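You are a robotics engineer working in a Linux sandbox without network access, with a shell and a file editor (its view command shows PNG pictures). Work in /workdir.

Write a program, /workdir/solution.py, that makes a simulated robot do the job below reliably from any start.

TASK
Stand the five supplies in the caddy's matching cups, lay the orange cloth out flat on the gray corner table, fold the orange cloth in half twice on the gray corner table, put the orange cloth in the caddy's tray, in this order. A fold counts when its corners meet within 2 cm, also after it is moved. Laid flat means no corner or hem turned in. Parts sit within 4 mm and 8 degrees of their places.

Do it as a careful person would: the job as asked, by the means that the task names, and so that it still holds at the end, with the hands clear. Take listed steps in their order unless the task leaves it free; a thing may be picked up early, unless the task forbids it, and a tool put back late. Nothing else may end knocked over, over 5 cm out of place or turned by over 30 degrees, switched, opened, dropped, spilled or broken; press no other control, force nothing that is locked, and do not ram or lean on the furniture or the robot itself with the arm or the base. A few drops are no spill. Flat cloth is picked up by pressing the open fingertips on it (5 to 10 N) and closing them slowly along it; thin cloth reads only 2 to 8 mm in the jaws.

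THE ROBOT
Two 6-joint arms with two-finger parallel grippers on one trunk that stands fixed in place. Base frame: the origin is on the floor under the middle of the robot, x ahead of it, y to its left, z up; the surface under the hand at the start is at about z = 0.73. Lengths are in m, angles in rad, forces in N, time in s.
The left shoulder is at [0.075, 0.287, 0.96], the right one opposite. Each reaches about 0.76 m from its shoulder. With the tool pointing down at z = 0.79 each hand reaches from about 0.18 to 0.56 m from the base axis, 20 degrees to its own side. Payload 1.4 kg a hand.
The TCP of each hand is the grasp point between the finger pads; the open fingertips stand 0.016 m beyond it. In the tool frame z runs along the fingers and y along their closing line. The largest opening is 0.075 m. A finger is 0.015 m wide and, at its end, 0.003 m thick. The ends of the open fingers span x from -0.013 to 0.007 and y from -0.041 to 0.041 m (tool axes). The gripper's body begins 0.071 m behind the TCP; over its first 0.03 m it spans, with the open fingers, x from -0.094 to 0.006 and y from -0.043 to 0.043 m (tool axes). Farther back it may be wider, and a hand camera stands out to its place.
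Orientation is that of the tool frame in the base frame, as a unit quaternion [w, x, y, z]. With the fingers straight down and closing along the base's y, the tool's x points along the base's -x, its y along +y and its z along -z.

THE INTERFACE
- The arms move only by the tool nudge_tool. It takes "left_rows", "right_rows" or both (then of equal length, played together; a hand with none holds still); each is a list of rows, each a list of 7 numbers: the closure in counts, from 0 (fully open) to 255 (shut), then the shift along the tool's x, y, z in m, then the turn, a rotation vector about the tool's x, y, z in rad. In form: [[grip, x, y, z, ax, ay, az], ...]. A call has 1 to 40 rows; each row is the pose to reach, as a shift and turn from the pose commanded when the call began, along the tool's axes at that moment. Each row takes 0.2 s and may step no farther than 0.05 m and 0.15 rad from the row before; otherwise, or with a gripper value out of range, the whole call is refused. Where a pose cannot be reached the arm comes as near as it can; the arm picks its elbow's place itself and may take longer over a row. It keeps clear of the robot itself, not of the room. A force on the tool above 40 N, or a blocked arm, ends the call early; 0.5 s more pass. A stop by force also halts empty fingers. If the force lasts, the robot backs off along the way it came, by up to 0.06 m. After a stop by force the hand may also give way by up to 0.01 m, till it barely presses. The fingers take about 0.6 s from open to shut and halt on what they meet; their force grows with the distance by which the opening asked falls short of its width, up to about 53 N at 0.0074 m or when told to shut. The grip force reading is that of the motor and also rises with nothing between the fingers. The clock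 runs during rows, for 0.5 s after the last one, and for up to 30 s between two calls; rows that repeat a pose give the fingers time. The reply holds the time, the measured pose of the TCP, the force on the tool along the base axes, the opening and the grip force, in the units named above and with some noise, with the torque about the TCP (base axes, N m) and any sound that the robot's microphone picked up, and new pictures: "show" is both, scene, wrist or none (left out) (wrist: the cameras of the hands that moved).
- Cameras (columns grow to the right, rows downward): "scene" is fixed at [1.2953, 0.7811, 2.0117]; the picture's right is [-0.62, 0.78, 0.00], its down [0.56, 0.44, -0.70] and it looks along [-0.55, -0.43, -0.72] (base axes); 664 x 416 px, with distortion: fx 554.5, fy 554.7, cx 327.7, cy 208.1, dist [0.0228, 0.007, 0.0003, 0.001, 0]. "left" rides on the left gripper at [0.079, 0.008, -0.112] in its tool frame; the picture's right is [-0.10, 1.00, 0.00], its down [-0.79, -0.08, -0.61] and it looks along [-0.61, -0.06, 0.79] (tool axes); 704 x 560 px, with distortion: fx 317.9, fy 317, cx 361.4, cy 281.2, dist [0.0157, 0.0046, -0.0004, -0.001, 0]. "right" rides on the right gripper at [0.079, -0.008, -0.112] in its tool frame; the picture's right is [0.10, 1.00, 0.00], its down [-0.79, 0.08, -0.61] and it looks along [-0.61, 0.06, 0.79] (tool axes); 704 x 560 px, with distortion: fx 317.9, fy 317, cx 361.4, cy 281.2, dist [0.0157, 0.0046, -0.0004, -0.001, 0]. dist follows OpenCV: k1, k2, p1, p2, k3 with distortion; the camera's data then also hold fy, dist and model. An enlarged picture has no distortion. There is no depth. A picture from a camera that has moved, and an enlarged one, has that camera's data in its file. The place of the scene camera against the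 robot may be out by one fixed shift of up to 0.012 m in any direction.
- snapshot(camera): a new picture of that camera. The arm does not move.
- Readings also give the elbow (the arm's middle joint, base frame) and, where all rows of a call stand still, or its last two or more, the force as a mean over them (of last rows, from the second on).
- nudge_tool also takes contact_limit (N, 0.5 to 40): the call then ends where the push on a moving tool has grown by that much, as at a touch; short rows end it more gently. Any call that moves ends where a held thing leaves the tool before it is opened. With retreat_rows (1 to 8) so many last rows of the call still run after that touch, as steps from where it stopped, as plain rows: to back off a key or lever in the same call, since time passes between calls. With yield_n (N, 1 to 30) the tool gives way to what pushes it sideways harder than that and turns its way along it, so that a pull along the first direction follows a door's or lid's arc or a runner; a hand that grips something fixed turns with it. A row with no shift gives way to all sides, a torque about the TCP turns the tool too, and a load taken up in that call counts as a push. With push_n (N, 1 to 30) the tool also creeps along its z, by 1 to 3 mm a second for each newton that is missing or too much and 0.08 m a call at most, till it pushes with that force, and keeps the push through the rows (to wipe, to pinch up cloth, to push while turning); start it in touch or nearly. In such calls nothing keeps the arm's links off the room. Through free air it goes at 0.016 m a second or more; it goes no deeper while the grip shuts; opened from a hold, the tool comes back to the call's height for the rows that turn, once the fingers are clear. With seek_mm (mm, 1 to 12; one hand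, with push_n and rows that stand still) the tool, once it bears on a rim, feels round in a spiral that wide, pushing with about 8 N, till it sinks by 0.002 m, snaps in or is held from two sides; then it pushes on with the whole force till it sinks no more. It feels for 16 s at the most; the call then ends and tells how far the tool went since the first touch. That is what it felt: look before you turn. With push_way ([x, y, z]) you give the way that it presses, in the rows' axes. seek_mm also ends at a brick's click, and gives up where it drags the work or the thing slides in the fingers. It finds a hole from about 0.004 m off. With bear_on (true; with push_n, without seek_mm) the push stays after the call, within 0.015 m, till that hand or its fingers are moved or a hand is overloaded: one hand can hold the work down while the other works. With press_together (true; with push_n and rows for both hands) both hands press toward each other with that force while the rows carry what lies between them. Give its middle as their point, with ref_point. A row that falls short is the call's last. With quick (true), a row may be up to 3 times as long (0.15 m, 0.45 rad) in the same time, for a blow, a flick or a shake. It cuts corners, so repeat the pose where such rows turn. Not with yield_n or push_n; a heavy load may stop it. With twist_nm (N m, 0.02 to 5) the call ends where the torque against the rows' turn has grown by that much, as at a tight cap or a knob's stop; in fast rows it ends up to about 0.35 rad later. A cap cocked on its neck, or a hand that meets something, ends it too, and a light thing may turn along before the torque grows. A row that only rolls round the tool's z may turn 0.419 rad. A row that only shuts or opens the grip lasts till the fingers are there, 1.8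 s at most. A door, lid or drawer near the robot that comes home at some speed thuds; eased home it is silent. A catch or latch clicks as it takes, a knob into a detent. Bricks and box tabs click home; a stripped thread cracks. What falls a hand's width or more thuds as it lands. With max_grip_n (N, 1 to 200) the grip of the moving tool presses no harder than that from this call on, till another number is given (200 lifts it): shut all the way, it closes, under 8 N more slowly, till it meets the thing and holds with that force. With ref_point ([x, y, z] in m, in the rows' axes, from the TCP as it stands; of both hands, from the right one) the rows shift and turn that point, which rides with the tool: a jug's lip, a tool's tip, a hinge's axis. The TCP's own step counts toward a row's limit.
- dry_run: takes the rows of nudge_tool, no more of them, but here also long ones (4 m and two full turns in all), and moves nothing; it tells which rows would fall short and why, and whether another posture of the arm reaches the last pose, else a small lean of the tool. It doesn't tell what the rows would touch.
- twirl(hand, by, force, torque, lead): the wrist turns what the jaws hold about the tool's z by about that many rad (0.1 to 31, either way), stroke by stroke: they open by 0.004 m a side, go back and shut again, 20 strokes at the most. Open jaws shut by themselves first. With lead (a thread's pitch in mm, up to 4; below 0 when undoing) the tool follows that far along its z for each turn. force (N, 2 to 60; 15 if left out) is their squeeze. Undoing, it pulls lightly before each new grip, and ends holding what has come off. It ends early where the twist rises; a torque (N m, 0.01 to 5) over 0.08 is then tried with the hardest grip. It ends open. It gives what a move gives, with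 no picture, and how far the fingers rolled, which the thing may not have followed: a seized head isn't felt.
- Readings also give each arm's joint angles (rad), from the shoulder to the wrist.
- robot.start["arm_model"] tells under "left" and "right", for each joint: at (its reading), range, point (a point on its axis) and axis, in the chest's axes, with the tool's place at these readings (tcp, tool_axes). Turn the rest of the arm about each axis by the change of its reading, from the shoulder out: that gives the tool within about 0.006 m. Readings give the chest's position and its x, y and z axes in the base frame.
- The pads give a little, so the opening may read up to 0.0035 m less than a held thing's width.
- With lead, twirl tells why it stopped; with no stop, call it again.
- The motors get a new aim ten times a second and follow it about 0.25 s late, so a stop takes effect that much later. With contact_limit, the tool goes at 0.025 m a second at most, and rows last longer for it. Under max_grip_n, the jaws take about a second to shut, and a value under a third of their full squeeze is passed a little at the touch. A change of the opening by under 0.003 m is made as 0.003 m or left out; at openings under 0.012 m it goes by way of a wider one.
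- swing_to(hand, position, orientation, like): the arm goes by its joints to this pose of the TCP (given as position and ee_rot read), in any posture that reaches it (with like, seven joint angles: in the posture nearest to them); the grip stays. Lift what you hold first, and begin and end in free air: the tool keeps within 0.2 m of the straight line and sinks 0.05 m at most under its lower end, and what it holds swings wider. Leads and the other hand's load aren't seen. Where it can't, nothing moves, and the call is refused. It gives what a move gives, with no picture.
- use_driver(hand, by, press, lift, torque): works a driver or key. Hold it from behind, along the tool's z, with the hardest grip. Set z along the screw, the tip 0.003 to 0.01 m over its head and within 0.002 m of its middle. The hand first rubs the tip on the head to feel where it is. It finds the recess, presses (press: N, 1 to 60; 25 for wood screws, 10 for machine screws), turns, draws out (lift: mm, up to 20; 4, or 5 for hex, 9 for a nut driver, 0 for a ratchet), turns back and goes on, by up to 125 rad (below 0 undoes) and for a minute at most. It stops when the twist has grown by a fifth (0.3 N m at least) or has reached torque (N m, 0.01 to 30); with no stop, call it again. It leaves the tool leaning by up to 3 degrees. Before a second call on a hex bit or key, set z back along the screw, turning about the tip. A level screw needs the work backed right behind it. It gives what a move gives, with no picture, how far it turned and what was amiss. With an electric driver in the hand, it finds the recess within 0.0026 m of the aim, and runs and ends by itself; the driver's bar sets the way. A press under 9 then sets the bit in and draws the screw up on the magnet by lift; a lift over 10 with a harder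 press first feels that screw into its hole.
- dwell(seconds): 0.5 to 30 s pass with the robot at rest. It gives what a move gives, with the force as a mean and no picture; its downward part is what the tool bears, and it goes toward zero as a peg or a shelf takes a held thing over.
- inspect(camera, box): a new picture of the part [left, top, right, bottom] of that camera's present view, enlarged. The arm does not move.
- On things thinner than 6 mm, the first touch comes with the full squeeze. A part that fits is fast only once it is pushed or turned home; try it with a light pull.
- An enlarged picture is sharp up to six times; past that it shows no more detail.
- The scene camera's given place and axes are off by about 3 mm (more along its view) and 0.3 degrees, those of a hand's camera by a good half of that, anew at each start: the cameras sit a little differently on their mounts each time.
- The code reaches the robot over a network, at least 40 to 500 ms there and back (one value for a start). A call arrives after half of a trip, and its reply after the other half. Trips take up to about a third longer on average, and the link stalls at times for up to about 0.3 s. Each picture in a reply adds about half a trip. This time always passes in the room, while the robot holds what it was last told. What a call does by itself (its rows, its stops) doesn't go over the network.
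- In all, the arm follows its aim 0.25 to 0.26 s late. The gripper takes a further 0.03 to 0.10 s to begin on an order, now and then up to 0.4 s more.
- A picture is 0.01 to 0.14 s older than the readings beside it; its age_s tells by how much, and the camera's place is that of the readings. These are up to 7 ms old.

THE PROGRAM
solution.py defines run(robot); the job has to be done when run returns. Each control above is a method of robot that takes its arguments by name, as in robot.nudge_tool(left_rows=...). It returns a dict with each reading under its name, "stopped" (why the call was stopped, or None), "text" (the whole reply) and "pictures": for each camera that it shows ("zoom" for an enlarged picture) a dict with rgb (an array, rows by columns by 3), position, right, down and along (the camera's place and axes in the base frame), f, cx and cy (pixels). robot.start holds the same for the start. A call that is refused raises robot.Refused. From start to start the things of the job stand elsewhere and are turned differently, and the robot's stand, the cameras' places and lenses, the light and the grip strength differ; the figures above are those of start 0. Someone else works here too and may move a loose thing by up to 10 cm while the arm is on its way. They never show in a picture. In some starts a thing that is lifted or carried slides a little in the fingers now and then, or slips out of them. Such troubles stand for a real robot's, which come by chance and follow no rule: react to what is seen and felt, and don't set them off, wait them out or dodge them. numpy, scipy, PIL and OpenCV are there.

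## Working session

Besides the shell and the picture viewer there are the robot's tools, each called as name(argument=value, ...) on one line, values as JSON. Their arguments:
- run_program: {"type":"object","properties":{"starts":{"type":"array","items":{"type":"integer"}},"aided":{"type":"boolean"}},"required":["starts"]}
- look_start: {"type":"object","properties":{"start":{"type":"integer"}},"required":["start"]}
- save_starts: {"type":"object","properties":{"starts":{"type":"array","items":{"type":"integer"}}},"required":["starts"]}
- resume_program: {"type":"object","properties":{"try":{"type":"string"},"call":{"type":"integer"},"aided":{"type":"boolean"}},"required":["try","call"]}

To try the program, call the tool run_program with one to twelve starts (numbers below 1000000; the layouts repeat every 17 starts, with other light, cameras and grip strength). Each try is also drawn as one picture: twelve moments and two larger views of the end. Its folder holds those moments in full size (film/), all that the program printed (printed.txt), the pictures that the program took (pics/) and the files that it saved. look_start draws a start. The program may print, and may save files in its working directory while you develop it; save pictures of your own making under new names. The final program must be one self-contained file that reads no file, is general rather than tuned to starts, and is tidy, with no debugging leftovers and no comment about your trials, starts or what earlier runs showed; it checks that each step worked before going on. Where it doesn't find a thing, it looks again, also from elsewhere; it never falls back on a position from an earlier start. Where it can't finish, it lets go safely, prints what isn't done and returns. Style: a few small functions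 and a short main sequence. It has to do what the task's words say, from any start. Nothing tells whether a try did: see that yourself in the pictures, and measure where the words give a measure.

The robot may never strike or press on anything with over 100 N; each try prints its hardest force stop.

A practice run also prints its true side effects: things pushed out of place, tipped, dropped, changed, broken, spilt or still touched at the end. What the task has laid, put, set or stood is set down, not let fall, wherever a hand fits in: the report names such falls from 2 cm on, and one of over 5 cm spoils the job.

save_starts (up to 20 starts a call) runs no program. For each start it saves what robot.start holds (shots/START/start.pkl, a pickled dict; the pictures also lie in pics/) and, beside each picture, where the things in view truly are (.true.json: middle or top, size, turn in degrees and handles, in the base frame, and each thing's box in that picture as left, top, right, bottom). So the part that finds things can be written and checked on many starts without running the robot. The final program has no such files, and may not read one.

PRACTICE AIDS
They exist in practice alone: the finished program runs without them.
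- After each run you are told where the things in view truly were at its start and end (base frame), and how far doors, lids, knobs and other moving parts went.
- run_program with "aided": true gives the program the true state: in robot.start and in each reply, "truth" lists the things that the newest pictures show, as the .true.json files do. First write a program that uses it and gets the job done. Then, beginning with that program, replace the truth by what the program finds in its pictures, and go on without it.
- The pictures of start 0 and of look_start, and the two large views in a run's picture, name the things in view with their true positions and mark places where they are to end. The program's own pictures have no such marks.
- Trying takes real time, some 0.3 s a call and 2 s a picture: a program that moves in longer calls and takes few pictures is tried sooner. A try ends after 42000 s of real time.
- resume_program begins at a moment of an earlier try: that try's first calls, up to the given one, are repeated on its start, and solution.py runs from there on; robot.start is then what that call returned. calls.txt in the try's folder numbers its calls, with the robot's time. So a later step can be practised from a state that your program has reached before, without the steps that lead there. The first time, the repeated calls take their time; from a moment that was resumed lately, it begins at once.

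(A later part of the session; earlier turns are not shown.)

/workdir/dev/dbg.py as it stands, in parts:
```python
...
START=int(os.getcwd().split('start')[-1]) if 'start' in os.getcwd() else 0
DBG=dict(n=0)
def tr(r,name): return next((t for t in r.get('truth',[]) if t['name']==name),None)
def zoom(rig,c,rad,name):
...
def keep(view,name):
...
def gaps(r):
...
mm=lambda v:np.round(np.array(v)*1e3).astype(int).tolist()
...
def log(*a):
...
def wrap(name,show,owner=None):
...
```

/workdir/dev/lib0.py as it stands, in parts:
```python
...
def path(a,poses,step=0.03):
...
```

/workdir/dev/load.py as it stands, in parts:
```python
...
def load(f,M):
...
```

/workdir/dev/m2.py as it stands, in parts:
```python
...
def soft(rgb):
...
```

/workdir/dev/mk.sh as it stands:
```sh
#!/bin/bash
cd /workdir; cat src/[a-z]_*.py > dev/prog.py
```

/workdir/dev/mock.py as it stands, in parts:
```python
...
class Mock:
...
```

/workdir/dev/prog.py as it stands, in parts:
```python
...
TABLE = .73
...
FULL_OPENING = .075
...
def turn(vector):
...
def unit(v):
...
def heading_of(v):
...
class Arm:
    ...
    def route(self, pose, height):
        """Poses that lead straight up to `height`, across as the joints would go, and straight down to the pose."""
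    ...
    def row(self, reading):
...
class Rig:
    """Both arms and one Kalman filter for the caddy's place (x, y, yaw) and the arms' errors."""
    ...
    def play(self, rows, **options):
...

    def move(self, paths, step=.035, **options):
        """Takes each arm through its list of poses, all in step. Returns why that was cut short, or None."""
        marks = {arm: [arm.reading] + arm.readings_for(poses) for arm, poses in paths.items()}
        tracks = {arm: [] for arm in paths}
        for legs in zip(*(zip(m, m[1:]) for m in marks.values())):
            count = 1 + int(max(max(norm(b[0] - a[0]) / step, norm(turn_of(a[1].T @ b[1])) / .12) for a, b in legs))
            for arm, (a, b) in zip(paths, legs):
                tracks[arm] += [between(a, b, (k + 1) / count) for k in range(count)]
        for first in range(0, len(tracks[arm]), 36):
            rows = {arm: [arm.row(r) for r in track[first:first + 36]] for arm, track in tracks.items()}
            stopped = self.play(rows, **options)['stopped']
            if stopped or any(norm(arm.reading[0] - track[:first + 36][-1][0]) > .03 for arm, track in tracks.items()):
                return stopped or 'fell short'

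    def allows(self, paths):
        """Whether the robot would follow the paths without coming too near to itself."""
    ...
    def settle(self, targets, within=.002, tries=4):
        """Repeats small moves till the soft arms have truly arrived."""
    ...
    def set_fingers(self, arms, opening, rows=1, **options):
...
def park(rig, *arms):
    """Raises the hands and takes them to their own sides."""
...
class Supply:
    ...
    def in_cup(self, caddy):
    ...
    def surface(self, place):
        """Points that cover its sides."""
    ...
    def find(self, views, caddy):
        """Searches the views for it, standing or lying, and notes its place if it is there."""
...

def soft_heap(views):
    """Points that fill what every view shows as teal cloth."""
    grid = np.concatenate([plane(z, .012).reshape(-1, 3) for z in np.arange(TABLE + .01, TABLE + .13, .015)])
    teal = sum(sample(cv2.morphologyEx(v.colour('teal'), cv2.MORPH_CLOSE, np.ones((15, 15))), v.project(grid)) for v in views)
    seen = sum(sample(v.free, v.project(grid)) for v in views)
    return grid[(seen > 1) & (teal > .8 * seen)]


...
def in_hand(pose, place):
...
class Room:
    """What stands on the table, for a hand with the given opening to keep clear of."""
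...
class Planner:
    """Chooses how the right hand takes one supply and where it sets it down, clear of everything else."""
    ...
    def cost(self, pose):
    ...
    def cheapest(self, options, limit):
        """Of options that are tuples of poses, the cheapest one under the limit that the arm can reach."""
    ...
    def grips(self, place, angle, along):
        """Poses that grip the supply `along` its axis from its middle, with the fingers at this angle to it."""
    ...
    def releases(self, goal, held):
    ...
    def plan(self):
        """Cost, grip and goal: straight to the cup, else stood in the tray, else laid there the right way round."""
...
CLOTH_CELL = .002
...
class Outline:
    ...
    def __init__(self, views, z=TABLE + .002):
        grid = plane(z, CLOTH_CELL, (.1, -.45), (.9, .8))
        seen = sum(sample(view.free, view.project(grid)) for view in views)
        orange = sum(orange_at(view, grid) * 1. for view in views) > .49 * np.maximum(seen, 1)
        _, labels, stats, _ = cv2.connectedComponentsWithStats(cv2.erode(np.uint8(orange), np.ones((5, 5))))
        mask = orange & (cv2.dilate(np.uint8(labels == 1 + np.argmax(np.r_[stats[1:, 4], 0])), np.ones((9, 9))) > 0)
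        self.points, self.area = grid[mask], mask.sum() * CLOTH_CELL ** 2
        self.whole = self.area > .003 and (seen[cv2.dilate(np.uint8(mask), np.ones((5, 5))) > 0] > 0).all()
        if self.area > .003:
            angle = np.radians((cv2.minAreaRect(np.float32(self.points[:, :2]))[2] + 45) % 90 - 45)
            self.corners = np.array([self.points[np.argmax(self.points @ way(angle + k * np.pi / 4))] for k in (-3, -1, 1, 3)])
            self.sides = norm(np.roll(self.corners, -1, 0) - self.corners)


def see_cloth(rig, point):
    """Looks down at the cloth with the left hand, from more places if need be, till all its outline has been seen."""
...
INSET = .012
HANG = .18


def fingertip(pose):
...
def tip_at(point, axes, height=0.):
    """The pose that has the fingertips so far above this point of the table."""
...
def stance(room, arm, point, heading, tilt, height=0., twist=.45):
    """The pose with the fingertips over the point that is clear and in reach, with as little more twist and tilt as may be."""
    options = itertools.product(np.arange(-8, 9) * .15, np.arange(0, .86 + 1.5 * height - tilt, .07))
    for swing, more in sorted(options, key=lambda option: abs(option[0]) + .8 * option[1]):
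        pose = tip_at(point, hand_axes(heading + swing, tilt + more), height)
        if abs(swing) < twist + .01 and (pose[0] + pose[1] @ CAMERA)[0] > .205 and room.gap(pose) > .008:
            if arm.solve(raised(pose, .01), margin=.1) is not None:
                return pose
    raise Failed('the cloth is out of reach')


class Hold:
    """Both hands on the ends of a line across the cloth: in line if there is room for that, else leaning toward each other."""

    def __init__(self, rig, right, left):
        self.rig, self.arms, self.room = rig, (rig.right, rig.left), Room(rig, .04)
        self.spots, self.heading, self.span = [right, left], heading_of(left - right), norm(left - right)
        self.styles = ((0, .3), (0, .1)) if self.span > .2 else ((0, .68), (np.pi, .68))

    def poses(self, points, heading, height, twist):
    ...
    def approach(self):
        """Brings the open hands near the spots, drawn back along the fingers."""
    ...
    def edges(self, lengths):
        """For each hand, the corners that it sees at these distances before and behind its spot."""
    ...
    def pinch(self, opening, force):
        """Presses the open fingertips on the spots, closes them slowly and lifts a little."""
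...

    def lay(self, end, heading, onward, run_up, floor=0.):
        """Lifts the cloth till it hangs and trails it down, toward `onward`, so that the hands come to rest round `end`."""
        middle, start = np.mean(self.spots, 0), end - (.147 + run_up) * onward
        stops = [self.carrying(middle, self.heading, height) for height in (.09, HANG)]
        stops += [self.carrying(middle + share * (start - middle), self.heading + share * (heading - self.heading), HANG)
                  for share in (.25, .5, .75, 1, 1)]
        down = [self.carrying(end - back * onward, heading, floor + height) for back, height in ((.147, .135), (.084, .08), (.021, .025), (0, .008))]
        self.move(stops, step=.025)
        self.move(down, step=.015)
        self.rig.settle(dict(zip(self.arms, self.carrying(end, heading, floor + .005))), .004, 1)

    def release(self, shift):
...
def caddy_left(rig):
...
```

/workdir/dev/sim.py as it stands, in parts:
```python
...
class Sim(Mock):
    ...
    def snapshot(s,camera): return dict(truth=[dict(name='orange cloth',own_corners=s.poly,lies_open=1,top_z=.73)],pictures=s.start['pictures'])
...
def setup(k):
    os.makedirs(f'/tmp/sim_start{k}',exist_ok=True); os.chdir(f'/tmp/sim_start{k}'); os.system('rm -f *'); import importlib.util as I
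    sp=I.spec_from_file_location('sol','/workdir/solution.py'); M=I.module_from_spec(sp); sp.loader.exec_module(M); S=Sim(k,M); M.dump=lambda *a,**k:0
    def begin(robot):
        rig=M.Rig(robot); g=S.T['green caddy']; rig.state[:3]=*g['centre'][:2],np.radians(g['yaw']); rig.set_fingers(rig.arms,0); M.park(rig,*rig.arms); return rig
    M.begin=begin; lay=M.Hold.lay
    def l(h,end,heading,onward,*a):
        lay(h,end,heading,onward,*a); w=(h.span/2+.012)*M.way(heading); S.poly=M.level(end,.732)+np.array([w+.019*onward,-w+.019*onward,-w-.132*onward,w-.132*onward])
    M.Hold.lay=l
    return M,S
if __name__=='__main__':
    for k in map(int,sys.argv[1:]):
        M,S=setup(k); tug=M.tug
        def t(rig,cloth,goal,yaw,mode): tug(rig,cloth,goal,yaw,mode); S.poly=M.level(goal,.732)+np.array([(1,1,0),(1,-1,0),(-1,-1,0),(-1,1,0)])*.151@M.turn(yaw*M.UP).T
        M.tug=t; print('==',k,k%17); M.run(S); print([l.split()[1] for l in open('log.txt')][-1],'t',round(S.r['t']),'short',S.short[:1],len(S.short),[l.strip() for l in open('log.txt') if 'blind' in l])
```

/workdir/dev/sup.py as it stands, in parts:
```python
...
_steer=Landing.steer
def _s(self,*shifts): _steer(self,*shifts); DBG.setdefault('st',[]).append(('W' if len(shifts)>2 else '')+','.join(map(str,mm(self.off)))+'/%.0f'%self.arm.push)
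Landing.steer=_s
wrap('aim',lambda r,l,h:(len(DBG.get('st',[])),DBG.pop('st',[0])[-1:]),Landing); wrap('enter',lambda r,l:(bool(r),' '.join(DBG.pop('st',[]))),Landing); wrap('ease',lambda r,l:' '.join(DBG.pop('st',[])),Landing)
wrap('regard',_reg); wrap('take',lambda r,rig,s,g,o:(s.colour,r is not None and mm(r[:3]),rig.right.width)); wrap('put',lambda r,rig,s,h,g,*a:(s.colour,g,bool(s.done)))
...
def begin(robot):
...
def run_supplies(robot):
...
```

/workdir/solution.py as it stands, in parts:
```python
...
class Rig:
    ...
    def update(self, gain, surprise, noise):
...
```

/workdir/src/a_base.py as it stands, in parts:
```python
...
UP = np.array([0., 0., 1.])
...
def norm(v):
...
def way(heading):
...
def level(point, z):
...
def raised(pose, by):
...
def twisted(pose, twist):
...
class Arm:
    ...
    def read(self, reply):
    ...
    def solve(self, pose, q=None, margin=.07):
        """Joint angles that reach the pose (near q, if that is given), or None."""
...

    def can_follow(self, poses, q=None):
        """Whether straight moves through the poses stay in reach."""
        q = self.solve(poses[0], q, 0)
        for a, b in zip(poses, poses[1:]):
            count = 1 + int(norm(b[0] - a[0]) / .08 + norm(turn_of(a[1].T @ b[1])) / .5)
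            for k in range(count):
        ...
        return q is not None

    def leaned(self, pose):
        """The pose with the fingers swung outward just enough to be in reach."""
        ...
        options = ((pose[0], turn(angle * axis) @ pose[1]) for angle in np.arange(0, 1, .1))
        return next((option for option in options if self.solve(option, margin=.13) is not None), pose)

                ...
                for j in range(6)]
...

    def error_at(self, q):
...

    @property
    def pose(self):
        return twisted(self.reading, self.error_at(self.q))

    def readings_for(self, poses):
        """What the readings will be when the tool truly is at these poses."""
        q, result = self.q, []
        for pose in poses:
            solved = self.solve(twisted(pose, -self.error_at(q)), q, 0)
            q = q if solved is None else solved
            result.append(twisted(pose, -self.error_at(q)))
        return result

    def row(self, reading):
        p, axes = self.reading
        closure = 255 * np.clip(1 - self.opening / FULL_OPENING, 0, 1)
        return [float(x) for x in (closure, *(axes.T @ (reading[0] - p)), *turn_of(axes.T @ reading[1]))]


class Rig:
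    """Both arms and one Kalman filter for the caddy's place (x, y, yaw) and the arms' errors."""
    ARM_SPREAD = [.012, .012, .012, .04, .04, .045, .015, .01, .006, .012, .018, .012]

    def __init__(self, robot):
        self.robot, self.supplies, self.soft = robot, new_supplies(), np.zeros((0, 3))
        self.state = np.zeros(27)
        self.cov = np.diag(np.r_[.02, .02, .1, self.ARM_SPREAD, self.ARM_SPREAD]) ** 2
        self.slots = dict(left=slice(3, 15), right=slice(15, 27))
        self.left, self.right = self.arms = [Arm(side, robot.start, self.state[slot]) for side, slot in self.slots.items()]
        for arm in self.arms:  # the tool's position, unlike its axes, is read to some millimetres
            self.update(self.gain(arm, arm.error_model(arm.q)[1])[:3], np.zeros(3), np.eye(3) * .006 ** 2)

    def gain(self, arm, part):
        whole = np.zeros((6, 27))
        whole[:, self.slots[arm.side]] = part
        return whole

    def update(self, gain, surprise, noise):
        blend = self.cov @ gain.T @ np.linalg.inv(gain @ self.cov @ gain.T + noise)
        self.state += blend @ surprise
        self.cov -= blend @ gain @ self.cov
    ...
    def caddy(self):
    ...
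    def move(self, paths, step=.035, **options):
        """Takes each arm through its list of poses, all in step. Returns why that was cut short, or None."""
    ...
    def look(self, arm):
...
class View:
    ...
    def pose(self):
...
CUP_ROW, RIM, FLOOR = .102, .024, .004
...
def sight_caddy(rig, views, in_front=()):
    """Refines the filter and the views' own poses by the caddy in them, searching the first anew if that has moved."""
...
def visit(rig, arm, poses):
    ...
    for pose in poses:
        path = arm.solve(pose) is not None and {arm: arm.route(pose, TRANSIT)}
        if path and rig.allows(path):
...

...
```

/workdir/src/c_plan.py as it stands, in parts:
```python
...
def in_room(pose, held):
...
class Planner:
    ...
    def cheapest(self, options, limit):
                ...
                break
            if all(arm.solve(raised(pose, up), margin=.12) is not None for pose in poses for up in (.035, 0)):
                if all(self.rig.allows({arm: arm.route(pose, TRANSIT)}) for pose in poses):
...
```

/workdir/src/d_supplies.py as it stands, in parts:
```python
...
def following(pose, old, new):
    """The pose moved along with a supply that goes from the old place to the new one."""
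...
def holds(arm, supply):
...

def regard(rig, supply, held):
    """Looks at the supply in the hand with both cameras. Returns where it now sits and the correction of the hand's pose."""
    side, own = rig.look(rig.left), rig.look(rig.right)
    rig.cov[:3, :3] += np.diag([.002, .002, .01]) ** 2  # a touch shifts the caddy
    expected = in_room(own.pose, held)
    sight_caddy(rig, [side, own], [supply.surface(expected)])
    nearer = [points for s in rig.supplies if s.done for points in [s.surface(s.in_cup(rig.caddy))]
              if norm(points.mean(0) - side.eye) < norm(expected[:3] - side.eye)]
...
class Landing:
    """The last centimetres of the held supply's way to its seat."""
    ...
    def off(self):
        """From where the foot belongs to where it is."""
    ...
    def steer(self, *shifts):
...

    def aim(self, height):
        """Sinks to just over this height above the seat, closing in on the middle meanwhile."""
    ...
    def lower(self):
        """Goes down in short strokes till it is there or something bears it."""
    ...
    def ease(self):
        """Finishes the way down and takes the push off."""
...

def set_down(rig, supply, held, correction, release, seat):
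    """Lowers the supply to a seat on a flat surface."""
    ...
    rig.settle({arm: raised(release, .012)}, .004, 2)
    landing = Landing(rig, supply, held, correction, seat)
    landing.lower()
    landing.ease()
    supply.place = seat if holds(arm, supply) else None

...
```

View /workdir/pics/s.png

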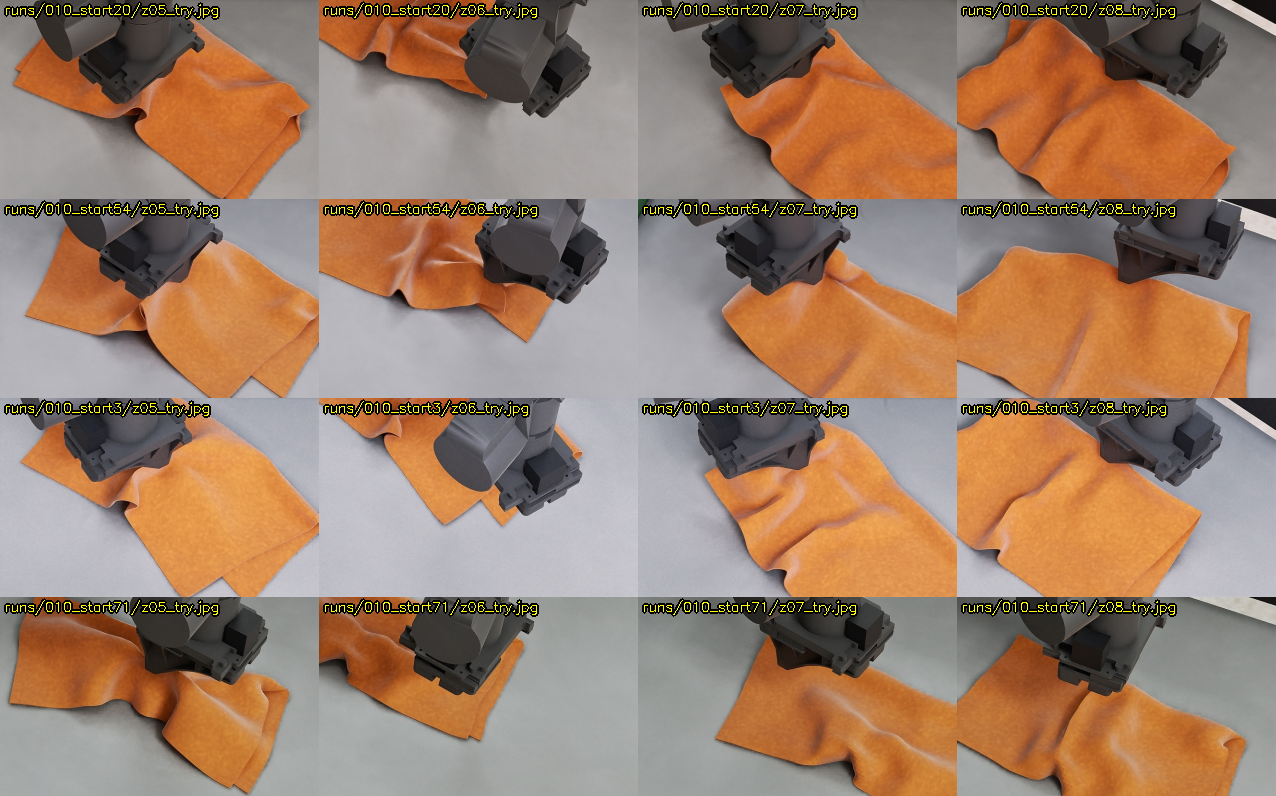

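```bash
cd /workdir; python - <<'E'
import re
p='src/a_base.py'; s=open(p).read()
a=s.index('    def can_follow'); b=s.index('    def leaned')
s=s[:a]+'''    def reaches(self, pose, margin=.1):
        """Whether the tool can truly be brought to the pose, with the joints so far from their ends."""
        q = self.solve(pose, margin=0)
        return q is not None and self.solve(twisted(pose, -self.error_at(q)), q, margin) is not None

'''+s[b:]
s=s.replace("if self.solve(option, margin=.13) is not None), pose)","if self.reaches(option, .12)), pose)")
s=s.replace("path = arm.solve(pose) is not None and {arm","path = arm.reaches(pose, .07) and {arm")
open(p,'w').write(s)
p='src/c_plan.py'; s=open(p).read()
s=s.replace("arm.solve(raised(pose, up), margin=.12) is not None for","arm.reaches(raised(pose, up)) for")
open(p,'w').write(s)
p='src/d_supplies.py'; s=open(p).read()
a=s.index('    def aim(self'); b=s.index('def set_down')
s=s[:a]+'''    @property
    def borne(self):
        return self.owed > .02 or self.owed > .003 and self.arm.push > 2.5

    def aim(self, height):
        """Sinks to just over this height above the seat, closing in on the middle meanwhile."""
        for _ in range(6):
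            gap = self.off[2] - height
            if norm(self.off[:2]) < .002 and gap < .007:
                return
            shift = level(-self.off, -np.clip(.6 * (gap - .003), 0, .008) if gap > .001 else .006)
            self.steer(shift / 2, shift)

    def sink(self, stroke):
        before = self.off[2]
        self.steer(-stroke / 2 * UP, -stroke * UP)
        self.owed = max(self.owed + stroke + 2 * (self.off[2] - before), 0)

    def enter(self):
        """Lowers it into its cup, sliding it about under a light push if it rests on the rim. Tells whether it went in."""
        self.aim(RIM - FLOOR)
        for spot in [np.zeros(3)] + [radius * way(angle) for radius in (.0035, .007) for angle in np.arange(7) * np.pi / 3.5]:
            for _ in range(12 if not spot.any() else 3):
                miss, before = (spot - self.off)[:2], self.off[2]
                if before < .01:
                    return True
                if norm(miss) > .0012 and before > .0135:
                    self.steer(miss * (1 + .7 * self.borne))
                    self.owed = max(self.owed + 2 * min(self.off[2] - before + .001, 0), 0)
                elif self.borne:
                    break
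                if not self.borne:
                    self.sink(.005)
        return self.off[2] < .01

    def rest(self):
        """Goes down till it is there or something bears it, and takes the push off."""
        for _ in range(12):
            if self.off[2] > -.003 and not self.borne:
                self.sink(np.clip(self.off[2], .003, .007))
        self.steer(np.clip(self.arm.push / 450, .002, .01) * UP)


def insert(rig, supply, held, correction, release):
    """Stands the supply in its cup, looking anew if it stays on the rim. Returns where it then sits in the hand."""
    arm, depth = rig.right, RIM - FLOOR
    for _ in range(3):
        if (release[1] @ held[3:])[2] < .93 or not holds(arm, supply):
            break
        upright = twisted(following(release, in_room(release, held), supply.in_cup(rig.caddy)), -correction)
        rig.move({arm: [raised(upright, depth + .026), raised(upright, depth + .016)]}, step=.02)
        landing = Landing(rig, supply, held, sighted(rig, supply, held)[1].correction, supply.in_cup(rig.caddy))
        if norm(landing.off[:2]) < .015 and holds(arm, supply):
            supply.done = landing.enter()
            if supply.done:
                landing.rest()
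                break
        rig.move({arm: [raised(arm.pose, .02 + landing.owed), arm.leaned(raised(upright, .07 + landing.owed))]}, step=.015)
        held, correction = regard(rig, supply, held)
    return held


'''+s[b:]
s=s.replace('''    landing = Landing(rig, supply, held, correction, seat)
    landing.lower()
    landing.ease()
''','''    Landing(rig, supply, held, correction, seat).rest()
''')
s=s.replace('''def regard(rig, supply, held):
    """Looks at the supply in the hand with both cameras. Returns where it now sits and the correction of the hand's pose."""
    side, own = rig.look(rig.left), rig.look(rig.right)
    rig.cov[:3, :3] += np.diag([.002, .002, .01]) ** 2  # a touch shifts the caddy
    expected = in_room(own.pose, held)
    sight_caddy(rig, [side, own], [supply.surface(expected)])
''','''def sighted(rig, supply, held):
    """The views of the watching and the carrying hand, with their poses refined by the caddy."""
    views = rig.look(rig.left), rig.look(rig.right)
    rig.cov[:3, :3] += np.diag([.002, .002, .01]) ** 2  # a touch shifts the caddy
    sight_caddy(rig, views, [supply.surface(in_room(rig.right.pose, held))])
    return views


def regard(rig, supply, held):
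    """Looks at the supply in the hand with both cameras. Returns where it now sits and the correction of the hand's pose."""
    side, own = sighted(rig, supply, held)
    expected = in_room(own.pose, held)
''')
open(p,'w').write(s)
p='dev/sup.py'; s=open(p).read()
s=s.replace("('W' if len(shifts)>2 else '')","('W' if len(shifts[0])==2 else '')").replace("wrap('ease'","wrap('rest'")
open(p,'w').write(s)
E
cat dev/load.py dev/mock.py dev/u5.py
```

```text
import pickle,glob,cv2,numpy as np
def load(f,M):
    out=[]
    with open(f,'rb') as h:
        while True:
            try: e=pickle.load(h)
            except EOFError: break
            a=M.Arm.__new__(M.Arm); a.__dict__=e['view']['arm']; v=M.View.__new__(M.View); v.__dict__=e['view']; v.arm=a; e['view']=v; out.append(e)
            if 'jpg' in e: v.rgb=cv2.imdecode(e.pop('jpg'),1); v.whole=cv2.imdecode(e.pop('whole'),0); v.maps={}; v.free=v.without([]).free
            if 'whole' not in v.__dict__: v.whole=np.uint8(v.rgb.max(2)>0); v.hand=[v.pixels(p) for p in M.hand_parts(a.width)[:5]]
    return out
NAMES=dict(white='alcohol bottle',purple='glue stick',yellow='grease jar',red='needle tube',blue='oil bottle')
def truth(es):
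    T={}
    for e in es: T.update({t['name']:t for t in e['truth'] or []})
    return T
import pickle,json,glob,numpy as np
from scipy.spatial.transform import Rotation as Ro
class Refused(Exception): pass
class Mock:
    Refused=Refused
    def __init__(s,k):
        s.start=pickle.load(open(f'/workdir/shots/{k%17}/start.pkl','rb')); s.T={}; s.dry=0
        for f in glob.glob(f'/workdir/shots/{k%17}/pics/*.true.json'): s.T.update({t['name']:t for t in json.load(open(f))['things']})
    def dry_run(s,**k): s.dry+=1; return dict(text='every row is in reach')
import sys,time; sys.path[:0]=['dev']
from prog import *; from mock import Mock
np.set_printoptions(suppress=True,precision=2,linewidth=200)
for k in map(int,sys.argv[1:]) if sys.argv[1:] else range(17):
    r=Mock(k); rig=Rig(r); T=r.T; t=T['green caddy']; rig.state[:3]=*t['centre'][:2],np.radians(t['yaw']); t0=time.time(); o=[]
    c=np.array(T['gray corner table']['top'])+[.073,-.505,0]; g=plane(0,.012,(-.11,-.11),(.11,.11)).reshape(-1,3); g=g[norm(g)<.1]; g[:,2]=.125*np.sqrt(1-(norm(g)/.1)**2); rig.soft=c+g
    for s in rig.supplies:
        t=T[s.name]; h=np.radians(t['yaw']-90); a=way(h)*(1 if way(h)@[1,-1,0]>0 else -1); s.place=np.r_[t['centre'],a if t['tilt']>45 else UP]
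    for s in sorted(rig.supplies,key=lambda s:s.place[5]<.9):
        for _ in range(4):
            P=Planner(rig,s); cost,grip,goal=P.plan()
            if not grip: o.append(s.colour+' FAIL'); break
            held=in_hand(grip,s.place); c2,rel=P.cheapest(P.releases(goal,held),99); tl=lambda p:np.degrees(np.arccos(-p[1][2,2]))
            o.append(f'{s.colour[0]} {goal} {cost:.0f} t{tl(grip):.0f}'+(f'/{tl(rel):.0f}' if goal!='cup' else '')+f' r{min(P.room(grip),.03)*1e3:.0f}/{min(P.room(rel),.03)*1e3:.0f}')
            s.place=in_room(rel,held)
            if goal=='cup': s.done=True; break
    print(k,*o,'%.0fs'%(time.time()-t0),r.dry,sep='|')
```

```bash
cd /workdir; sed -i 's/if self.off\[2\] > -.003 and not self.borne/if self.off[2] > -.007 and not self.borne/' src/d_supplies.py; dev/mk.sh; cat > dev/x1.py <<'E'
import sys,time; sys.path[:0]=['dev']
import prog as M; from prog import *; from mock import Mock; from load import *
np.set_printoptions(suppress=True,precision=3,linewidth=200)
es=load('runs/017_start4/views.pkl',M); print([(round(e['t']),e['view'].arm.side[0]) for e in es])
r=Mock(4); rig=Rig(r); rig.state[:]=es[-1]['state']; views=[e['view'] for e in es if 50<e['t']<75 and e['view'].arm.side=='right']
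for s in rig.supplies:
    s.find(views,rig.caddy); print(s.colour,s.place); s.done=s.colour in('blue','yellow','red')
rig.soft=soft_heap(views); print(len(views),len(rig.soft),rig.soft.min(0),rig.soft.max(0))
for s in rig.supplies[3:]:
    P=Planner(rig,s); print(s.colour,len(P.spots),P.plan()[::2])
    for ang,along in (-.8,s.grip),(np.pi/2,0),(-np.pi/2,0):
        g=P.grips(s.place,ang,along)[0]; print(' ',ang,round(P.cost(g),1),round(P.room.gap(g),3),rig.right.reaches(g),rig.right.reaches(raised(g,.035)),P.cheapest(P.releases('stand' if ang==-.8 else 'lay',in_hand(g,s.place)),99)[0])
E
python dev/x1.py; cat runs/017_start4/printed.txt; tail -3 runs/017_start4/trace.txt | cut -c1-200
```

```text
[(9, 'l'), (14, 'l'), (20, 'l'), (24, 'l'), (31, 'r'), (35, 'r'), (41, 'r'), (46, 'r'), (53, 'r'), (58, 'r'), (68, 'r'), (74, 'r'), (89, 'r'), (104, 'l'), (105, 'r'), (109, 'l'), (110, 'r'), (136, 'r'), (150, 'l'), (151, 'r'), (155, 'l'), (156, 'r'), (184, 'r'), (200, 'l'), (201, 'r'), (204, 'l'), (205, 'r'), (231, 'l'), (232, 'r')]
blue [ 0.432 -0.397  0.769 -0.002  0.007  1.   ]
yellow [ 0.254 -0.523  0.76  -0.003  0.009  1.   ]
red [ 0.359 -0.442  0.774  0.006  0.009  1.   ]
white [ 0.36  -0.594  0.749 -0.017 -1.     0.023]
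purple [ 0.442 -0.565  0.742  0.01  -0.994  0.111]
4 1952 [ 0.448 -0.768  0.74 ] [ 0.76  -0.132  0.845]
white 5 (np.float64(11.252459789077857), 'lay')
  -0.8 inf 0.021 False False 2.2761280367711643
  1.5707963267948966 0.4 0.028 True True 2.8882028954529355
  -1.5707963267948966 0.8 0.028 False False 1.9731669813753032
purple 5 (np.float64(13.384055541725711), 'lay')
  -0.8 inf 0.001 False False 2.2761441772968314
  1.5707963267948966 7.8 0.001 True True 2.8932538840745194
  -1.5707963267948966 0.9 0.01 False False 1.9745044296125636
not in their cups: alcohol bottle, glue stick
126 255.5 {'right_rows': 4} | r [ 0.553 -0.094  0.84 ] q[ 0.36  1.28  0.33  1.4   1.19 -1.2 ] w0.0318 F[-3.4, -1.5, 1.0] 
127 258.3 {'left_rows': 11} | l [0.278 0.413 1.015] q[-0.44  0.02  1.67  1.4   1.59 -0.47] w0.0 F[-3.3, -2.7, -3.7] 
128 266.2 {'right_rows': 18} | r [ 0.283 -0.417  1.016] q[-0.39  0.1   1.59  1.48  1.59 -0.39] w0.0318 F[2.0, 0.9, 0.0] 
```

```bash
cd /workdir; sed -n '1,/^# ---- dev helpers/p' runs/017_start4/solution.py > /tmp/old.py; cat > dev/x2.py <<'E'
import sys,time; sys.path[:0]=['dev','/tmp']
import old as M; from old import *; from mock import Mock; from load import *
np.set_printoptions(suppress=True,precision=3,linewidth=200)
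es=load('runs/017_start4/views.pkl',M)
r=Mock(4); rig=Rig(r); rig.state[:]=es[-1]['state']; views=[e['view'] for e in es if 50<e['t']<75 and e['view'].arm.side=='right']
rig.right.__dict__.update({k:v for k,v in es[-1]['arms'][1].items() if k!='errors'}); print(rig.right.pose[0],rig.right.last_way)
for s in rig.supplies:
    s.find(views,rig.caddy); s.done=s.colour in('blue','yellow','red')
rig.soft=soft_heap(views)
for s in rig.supplies[3:]:
    P=Planner(rig,s); print(s.colour,s.place,len(P.spots),P.plan()[::2])
    for ang,along in (-.8,s.grip),(np.pi/2,0),(-np.pi/2,0):
        g=P.grips(s.place,ang,along)[0]; print(' ',ang,round(P.cost(g),1),round(P.room.gap(g),3),rig.right.solve(g,margin=.12) is not None,P.cheapest(P.releases('stand' if ang==-.8 else 'lay',in_hand(g,s.place)),99)[0])
E
python dev/x2.py; grep -c dry runs/017_start4/calls.txt; tail -12 runs/017_start4/calls.txt | cut -c1-150
```

```text
[ 0.546 -0.1    0.81 ] [-1. -1.  1. -1. -1. -1.]
white [ 0.36  -0.594  0.749 -0.017 -1.     0.023] 5 (np.float64(11.534415433508201), 'lay')
  -0.8 inf 0.021 False 2.3025327384120966
  1.5707963267948966 0.7 0.028 True 2.8935940462038103
  -1.5707963267948966 0.6 0.028 False 2.0569497875106295
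purple [ 0.442 -0.565  0.742  0.01  -0.994  0.111] 5 (np.float64(14.833087826730225), 'lay')
  -0.8 inf 0.001 False 2.30254835878992
  1.5707963267948966 8.1 0.001 True 2.8986450348253943
  -1.5707963267948966 0.7 0.01 False 2.057959052377338
67
184 260.2 s dry_run
185 260.4 s dry_run
186 260.6 s dry_run
187 260.7 s dry_run
188 260.9 s dry_run
189 261.1 s dry_run
190 261.4 s dry_run
191 261.5 s dry_run
192 261.7 s dry_run
193 261.8 s dry_run
194 262.0 s dry_run
195 266.2 s nudge_tool
```

```bash
cd /workdir; sed -n '168,196p' runs/017_start4/calls.txt | cut -c1-60 | tr '\n' ';'; diff <(sed -n '/^class Room/,/^# -.*standing/p' /tmp/old.py) <(sed -n '/^class Room/,/^# -.*standing/p' dev/prog.py); sed -n '/^_allows/,/^Rig.allows/p' runs/017_start4/solution.py; python - <<'E'
import sys; sys.path[:0]=['dev','/tmp']
import old as M; from old import *; from mock import Mock; from load import *
np.set_printoptions(suppress=True,precision=3,linewidth=200)
es=load('runs/017_start4/views.pkl',M)
for e in es[8:12]:
    print(e['t'],e['state'][:3],e['view'].eye)
views=[e['view'] for e in es[8:12]]
S=soft_heap(views); print(len(S)); 
print([(round(y,2),int((abs(S[:,1]-y)<.025).sum()),S[abs(S[:,1]-y)<.025][:,0].min(initial=9).round(2)) for y in np.arange(-.75,0.2,.05)])
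E
```

```text
168 250.9 s nudge_tool;169 251.9 s nudge_tool;170 252.7 s nudge_tool;171 254.1 s nudge_tool;172 255.5 s nudge_tool;173 258.3 s nudge_tool;174 258.5 s dry_run;175 258.7 s dry_run;176 258.8 s dry_run;177 259.1 s dry_run;178 259.2 s dry_run;179 259.4 s dry_run;180 259.6 s dry_run;181 259.7 s dry_run;182 259.9 s dry_run;183 260.1 s dry_run;184 260.2 s dry_run;185 260.4 s dry_run;186 260.6 s dry_run;187 260.7 s dry_run;188 260.9 s dry_run;189 261.1 s dry_run;190 261.4 s dry_run;191 261.5 s dry_run;192 261.7 s dry_run;193 261.8 s dry_run;194 262.0 s dry_run;195 266.2 s nudge_tool;48c48
<             if all(arm.solve(raised(pose, up), margin=.12) is not None for pose in poses for up in (.035, 0)):
---
>             if all(arm.reaches(raised(pose, up)) for pose in poses for up in (.035, 0)):
_allows=Rig.allows
def _a(self,paths):
    rows={arm.side+'_rows':[arm.row(r) for r in arm.readings_for(poses)] for arm,poses in paths.items()}
    try: t=self.robot.dry_run(**rows)['text']
    except self.robot.Refused as e: t='fall short refused '+str(e)
    if 'fall short' in t:
        with open('dry.txt','a') as f: print(DBG['r']['t'],[(a.side,len(p),p[-1][0]) for a,p in paths.items()],t[:130].replace('\n',' '),file=f)
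    return 'fall short' not in t
Rig.allows=_a
53.0 [ 0.434 -0.083 -1.245] [ 0.385 -0.275  1.084]
57.9 [ 0.434 -0.083 -1.245] [ 0.231 -0.599  1.085]
68.4 [ 0.434 -0.083 -1.245] [ 0.301 -0.348  1.116]
73.5 [ 0.434 -0.083 -1.245] [ 0.11  -0.557  1.119]
1952
[(np.float64(-0.75), 101, np.float64(0.48)), (np.float64(-0.7), 418, np.float64(0.46)), (np.float64(-0.65), 617, np.float64(0.45)), (np.float64(-0.6), 647, np.float64(0.45)), (np.float64(-0.55), 162, np.float64(0.45)), (np.float64(-0.5), 0, np.float64(9.0)), (np.float64(-0.45), 0, np.float64(9.0)), (np.float64(-0.4), 0, np.float64(9.0)), (np.float64(-0.35), 0, np.float64(9.0)), (np.float64(-0.3), 0, np.float64(9.0)), (np.float64(-0.25), 0, np.float64(9.0)), (np.float64(-0.2), 2, np.float64(0.51)), (np.float64(-0.15), 5, np.float64(0.54)), (np.float64(-0.1), 0, np.float64(9.0)), (np.float64(-0.05), 0, np.float64(9.0)), (np.float64(0.0), 0, np.float64(9.0)), (np.float64(0.05), 0, np.float64(9.0)), (np.float64(0.1), 0, np.float64(9.0)), (np.float64(0.15), 0, np.float64(9.0))]
```

```bash
cd /workdir; python - <<'E'
p='src/b_find.py'; s=open(p).read()
s=s.replace('''def soft_heap(views):
    """Points that fill what every view shows as teal cloth."""''','''def soft_heap(views, caddy):
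    """Points that fill what every view shows as teal cloth."""''').replace("return grid[(seen > 1) & (teal > .8 * seen)]","return grid[(seen > 1) & (teal > .8 * seen) & (norm((grid - caddy[0])[:, :2]) > .19)]").replace("soft_heap(views)\n","soft_heap(views, rig.caddy)\n")
open(p,'w').write(s)
p='src/e_see.py'; s=open(p).read()
s=s.replace('''            angle = np.radians((cv2.minAreaRect(np.float32(self.points[:, :2]))[2] + 45) % 90 - 45)
            self.corners = np.array([self.points[np.argmax(self.points @ way(angle + k * np.pi / 4))] for k in (-3, -1, 1, 3)])
''','''            middle, _, angle = cv2.minAreaRect(np.float32(self.points[:, :2]))
            self.middle, self.yaw = level(middle, z), np.radians((angle + 45) % 90 - 45)
            self.corners = np.array([self.points[np.argmax(self.points @ way(self.yaw + k * np.pi / 4))] for k in (-3, -1, 1, 3)])
            self.inner = grid[cv2.distanceTransform(np.uint8(mask), cv2.DIST_L2, 5) * CLOTH_CELL > .045]
''')
open(p,'w').write(s)
p='src/f_cloth.py'; s=open(p).read()
s=s.replace("if arm.solve(raised(pose, .01), margin=.1) is not None:","if arm.reaches(raised(pose, .01)):")
a=s.index('class Hold'); b=s.index('    def move(self')
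s=s[:a]+'''def slide(rig, cloth, middle, yaw):
    """Drags the cloth to this place under the left hand's open fingertips, pulling where friction also turns it aright."""
    arm, shift, spin = rig.left, level(middle - cloth.middle, 0), yaw - cloth.yaw
    pull, offsets = turn(-spin / 2 * UP) @ unit(shift), cloth.inner - cloth.middle
    aside = np.clip(norm(cloth.points - cloth.middle).mean() ** 2 * spin / norm(shift), -.1, .1)
    offset = offsets[np.argmin(abs(offsets @ np.cross(pull, UP) - aside) + .3 * abs(offsets @ pull - .07))]
    spot, arm.opening = cloth.middle + offset, FULL_OPENING
    pose = stance(Room(rig, arm.opening), arm, spot, heading_of(spot + shift / 2 - arm.shoulder) - spin / 2, 0)
    rig.move({arm: arm.route(raised(pose, .02), TABLE + .12)})
    rig.settle({arm: raised(pose, .006)}, .004, 2)
    rig.move({arm: [pose]}, step=.004)
    pressing = dict(push_n=5, push_way=(-UP @ arm.pose[1]).tolist())
    rig.play({arm: [arm.row(arm.reading)] * 4}, **pressing)
    height = fingertip(arm.pose)[2] - TABLE
    rig.move({arm: [tip_at(cloth.middle + share * shift + turn(share * spin * UP) @ offset, turn(share * spin * UP) @ pose[1], height)
                    for share in (.5, 1.05)]}, step=.012, **pressing)
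    rig.move({arm: [raised(arm.pose, .03), arm.leaned(raised(arm.pose, .1))]}, step=.02)


class Hold:
    """Hands on a line across the cloth: in line if there is room for that, else leaning toward each other."""

    def __init__(self, rig, arms, spots, heading):
        self.rig, self.arms, self.room = rig, arms, Room(rig, .04)
        self.spots, self.heading, self.span = spots, heading, norm(spots[-1] - spots[0])
        self.styles = ((0, 0),) if len(arms) == 1 else ((0, .3), (0, .1)) if self.span > .2 else ((0, .68), (np.pi, .68))

    def poses(self, points, heading, height, twist):
        return [stance(self.room, arm, point, heading + back, tilt, height, twist)
                for arm, point, (back, tilt) in zip(self.arms, points, self.styles)]

    def carrying(self, middle, heading, height):
        half = max(self.span / 2 - .002, 0) * way(heading)
        return self.poses((middle - half, middle + half), heading, height, 1.2)

'''+s[b:]
s=s.replace('''    def lay(self, end, heading, onward, run_up, floor=0.):
        """Lifts the cloth till it hangs and trails it down, toward `onward`, so that the hands come to rest round `end`."""
        middle, start = np.mean(self.spots, 0), end - (.147 + run_up) * onward
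        stops = [self.carrying(middle, self.heading, height) for height in (.09, HANG)]
        stops += [self.carrying(middle + share * (start - middle), self.heading + share * (heading - self.heading), HANG)
                  for share in (.25, .5, .75, 1, 1)]
        down = [self.carrying(end - back * onward, heading, floor + height) for back, height in ((.147, .135), (.084, .08), (.021, .025), (0, .008))]
''','''    def lay(self, end, heading, onward, run_up, floor=0., length=.147):
        """Lifts the cloth till it hangs and trails it down, toward `onward`, so that the hands come to rest round `end`."""
        middle, start, hang = np.mean(self.spots, 0), end - (length + run_up) * onward, length + .033 + 5 * floor
        stops = [self.carrying(middle, self.heading, height) for height in (hang / 2, hang)]
        stops += [self.carrying(middle + share * (start - middle), self.heading + share * (heading - self.heading), hang)
                  for share in (.25, .5, .75, 1, 1)]
        down = [self.carrying(end - share * length * onward, heading, floor + .008 + share * (length - .02)) for share in (1, .57, .14, 0)]
''').replace("HANG = .18\n","")
open(p,'w').write(s)
E
cat > dev/exp11.py <<'E'
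def true_corners(rig):
    t=tr(rig.robot.snapshot(camera='scene'),'orange cloth')
    if not t: return np.zeros((4,3)),None,None
    DBG['C']=C=np.array(t['own_corners']); return C,t['lies_open'],t['top_z']
G=lambda C:gaps(dict(truth=[dict(name='orange cloth',own_corners=C)]))
def show_cloth(rig,cloth,name):
    C,op,top=true_corners(rig)
    log(name,'sides',mm(cloth.sides),'area %.4f'%cloth.area,'gaps',G(C),top,'mid',mm(cloth.middle[:2]),'yaw %.0f'%np.degrees(cloth.yaw)); keep(DBG['v'],name)
def truth_note(rig,name,c,rad=.2):
    t=tr(zoom(rig,c,rad,name),'orange cloth'); log(name,t and (G(np.array(t['own_corners'])),t['top_z']),[float(a.width) for a in rig.arms])
_mv=Hold.move
def _m(self,stops,**k):
    ok=self.rig.allows(dict(zip(self.arms,map(list,zip(*stops))))); st=_mv(self,stops,**k)
    if st or not ok: log('MOVE',ok,st)
    return st
Hold.move=_m
wrap('plan',lambda r,P:(P.supply.colour,mm(P.supply.place[:3]),len(P.spots),round(float(r[0]),1),r[2]),Planner)
def centred(rig,cloth,force,op=.04):
    C=cloth.corners; a,b=(C[0]+C[1])/2,(C[2]+C[3])/2; v=unit(b-a); hold=Hold(rig,(rig.right,rig.left),[a+INSET*v,b-INSET*v],heading_of(v)); hold.approach()
    E=hold.edges((-.151,.151)); o=[]
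    for i,(e,s) in enumerate(zip(E,(1,-1))):
        if e[0] is not None and e[1] is not None: new=(e[0]+e[1])/2+s*INSET*v; o+=[mm((new-hold.spots[i])[:2]),mm(norm(e[0]-e[1]))]; hold.spots[i]=new
        else: o+=['blind',[x is None for x in e]]
    hold.pinch(op,force); E=hold.edges((-.125,.125)); ah=way(hold.heading-np.pi/2)
    log(' hover',*o,'pinched',[[None if c is None else mm((c-fingertip(a.pose))@ah) for c in e] for a,e in zip(hold.arms,E)],'off',[mm((fingertip(a.pose)-s)@ah) for a,s in zip(hold.arms,hold.spots)])
    return hold
def place_cloth(rig,cloth,goal,yaw,within,name):
    for _ in range(2):
        if norm((cloth.middle-goal)[:2])<within and abs(cloth.yaw-yaw)<.17: break
        slide(rig,cloth,goal,yaw); cloth=see_cloth(rig,goal); show_cloth(rig,cloth,name+str(mm(goal[:2])).replace(' ',''))
    return cloth
def swing(rig,pivot):
    R,L=rig.right,rig.left; rig.set_fingers([R],.025,4); rig.move({R:[raised(R.pose,.01),R.leaned(raised(R.pose,.08))]},step=.015); park(rig,R)
    tip,ax=fingertip(L.pose),L.pose[1]; path=[L.leaned(tip_at(pivot+turn(-a*UP)@(tip-pivot),turn(-a*UP)@ax,.008)) for a in np.linspace(0,np.pi/2,7)[1:]]
    st=rig.move({L:path},step=.012); rig.set_fingers([L],.025,4); rig.move({L:[raised(L.pose,.01),L.leaned(raised(L.pose,.08))]},step=.015); st and log('swing',st)
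def run_cloth(robot,var):
    rig=begin(robot); R,L=rig.right,rig.left
    for s in rig.supplies: s.done=True
    cloth=see_cloth(rig,[.5,.33]); show_cloth(rig,cloth,'start'); y0=np.clip(caddy_left(rig)+.12,.09,.19); xe=.42-.2*(y0-.1)
    cloth=place_cloth(rig,cloth,np.array([.41,y0+.14,TABLE]),0,.03,'slid'); park(rig,L)
    hold=centred(rig,cloth,8); end=np.array([xe,y0+.135,TABLE]); hold.lay(end,np.pi/2,way(0),.04); truth_note(rig,'laid1',end-[.07,0,0])
    pivot=end-[.075,.058,0]; swing(rig,pivot); cloth=see_cloth(rig,pivot+[.058,0,0]); show_cloth(rig,cloth,'one')
    cloth=place_cloth(rig,cloth,np.array([xe-.017,y0+.077,TABLE]),0,.03,'slid'); park(rig,L)
    hold=centred(rig,cloth,(10,15)[var%2],(.04,.04,.055)[var%3]); mid=np.mean(hold.spots,0); truth_note(rig,'pinch2',mid)
    end=np.array([xe-.01,y0+.077,TABLE]); hold.lay(end,np.pi/2,way(0),.04); hold.release(way(0)*.005); park(rig,R,L); truth_note(rig,'fold2',end-[.07,0,0],.15)
    cloth=see_cloth(rig,end-[.07,0,0]); show_cloth(rig,cloth,'two'); park(rig,L)
    C=cloth.corners; o,a=rig.caddy; tray=o+a@[0,-.035,0]; kind=var//2%3; length=.14
    if kind==0: spot=(C[1]+C[2])/2-.012*way(cloth.yaw); h=cloth.yaw+np.pi/2; outs=[a[:,0],-a[:,0]]
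    elif kind==1: spot=C[1]+.03*unit(C[3]-C[1]); h=cloth.yaw+np.pi/4; length=.18; outs=[unit(a@[s,-1,0]) for s in(1,-1)]
    else: spot=(C[0]+C[1])/2+.012*way(cloth.yaw+np.pi/2); h=cloth.yaw; outs=[a[:,0],-a[:,0]]
    for arm,back,out in itertools.product((R,L),(0,-np.pi),outs):
        hold=Hold(rig,(arm,),[spot],h+back); h2=(heading_of(out)+np.pi/2-hold.heading+np.pi/2)%np.pi-np.pi/2+hold.heading; end=tray+(length-(.075,.107)[kind==1])*out
        try: hold.poses([spot],h+back,0,.16); hold.poses([end],h2,.012,.16); hold.poses([end-length*out],h2,length,.16)
        except Failed: continue
        log('transfer',kind,arm.side,round(h+back,2),round(h2,2),out.round(1)); hold.approach(); hold.pinch(.04,12); truth_note(rig,'pinch3',spot,.15)
        _l=rig.settle; mv=hold.move
        def m(stops,**k):
            mv(stops,**k)
            if k.get('step')==.025: truth_note(rig,'hang',fingertip(arm.pose)-.08*UP,.2)
        hold.move=m; hold.lay(end,h2,out,.03,FLOOR,length); hold.release(0); park(rig,arm); truth_note(rig,'tray',o,.17); break
    else: log('no transfer')
def run(robot):
    DBG['cap']=480; k=START//17
    try:
        if k<3: run_supplies(robot)
        else: run_cloth(robot,k)
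    except (TimeUp,Failed) as e: print('ended',repr(e))
E
python - <<'E'
p='/workdir/dev/sim.py'; s=open(p).read()
a=s.index("    M.begin=begin"); 
s=s[:a]+'''    M.begin=begin; lay=M.Hold.lay
    def l(h,end,heading,onward,*a):
        lay(h,end,heading,onward,*a); w=(h.span/2+.012)*M.way(heading); S.poly=M.level(end,.732)+np.array([w+.019*onward,-w+.019*onward,-w-.132*onward,w-.132*onward])
    M.Hold.lay=l; slide=M.slide; swing=M.swing
    def t(rig,cloth,goal,yaw): slide(rig,cloth,goal,yaw); S.poly=M.level(goal,.732)+(S.poly-S.poly.mean(0))@M.turn((yaw-cloth.yaw)*M.UP).T
    def w(rig,pivot): swing(rig,pivot); S.poly=M.level(pivot,.732)+(S.poly-M.level(pivot,.732))@M.turn(-np.pi/2*M.UP).T
    M.slide=t; M.swing=w
    return M,S
if __name__=='__main__':
    for k in map(int,sys.argv[1:]):
        M,S=setup(k); M.run(S); L=open('log.txt').read().split('\\n')[:-1]; print(k,k%17,L[-1].split()[1],'t',round(S.r['t']),'short',S.short[:1],len(S.short),[l[4:] for l in L if 'blind' in l or 'transfer' in l],flush=True)
'''
open(p,'w').write(s)
E
dev/mk.sh; cat dev/prog.py dev/dbg.py dev/sup.py dev/exp11.py > solution.py; python dev/lint.py solution.py; (python dev/sim.py $(seq 102 110) > /tmp/a.txt 2>&1 &  python dev/sim.py $(seq 111 118) >/tmp/b.txt 2>&1; wait); cat /tmp/a.txt /tmp/b.txt | cut -c1-260
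```

```text
102 0 tray t 155 short [] 0 ['transfer 0 left -1.57 -0.12 [-0.1 -1.   0. ]']
103 1 tray t 152 short [] 0 ['transfer 0 right 1.57 0.24 [ 0.2 -1.   0. ]']
104 2 tray t 154 short [] 0 ['transfer 0 right 1.57 0.31 [ 0.3 -1.   0. ]']
105 3 no t 127 short [] 0 ['no transfer']
ended Failed('the cloth is out of reach')
106 4 pinch2 t 98 short [('left', [0.383, 0.392, 0.931], 81)] 4 []
107 5 tray t 151 short [] 0 ['transfer 0 right 1.57 0.05 [ 0.1 -1.   0. ]']
ended Failed('the cloth is out of reach')
108 6 pinch2 t 99 short [('left', [0.385, 0.394, 0.931], 81)] 6 []
ended Failed('the cloth is out of reach')
109 7 pinch2 t 97 short [] 0 []
110 8 no t 123 short [] 0 ['no transfer']
ended Failed('the cloth is out of reach')
111 9 pinch2 t 97 short [] 0 []
112 10 no t 123 short [] 0 ['no transfer']
113 11 no t 126 short [] 0 ['no transfer']
114 12 tray t 152 short [] 0 ['transfer 0 right 1.57 0.23 [ 0.2 -1.   0. ]']
115 13 tray t 156 short [] 0 ['transfer 0 right 1.57 0.02 [ 0. -1.  0.]']
116 14 no t 123 short [] 0 ['no transfer']
117 15 tray t 155 short [] 0 ['transfer 0 left -1.57 -0.02 [ 0.  1. -0.]']
118 16 tray t 153 short [] 0 ['transfer 0 right 1.57 0.1 [ 0.1 -1.   0. ]']
```

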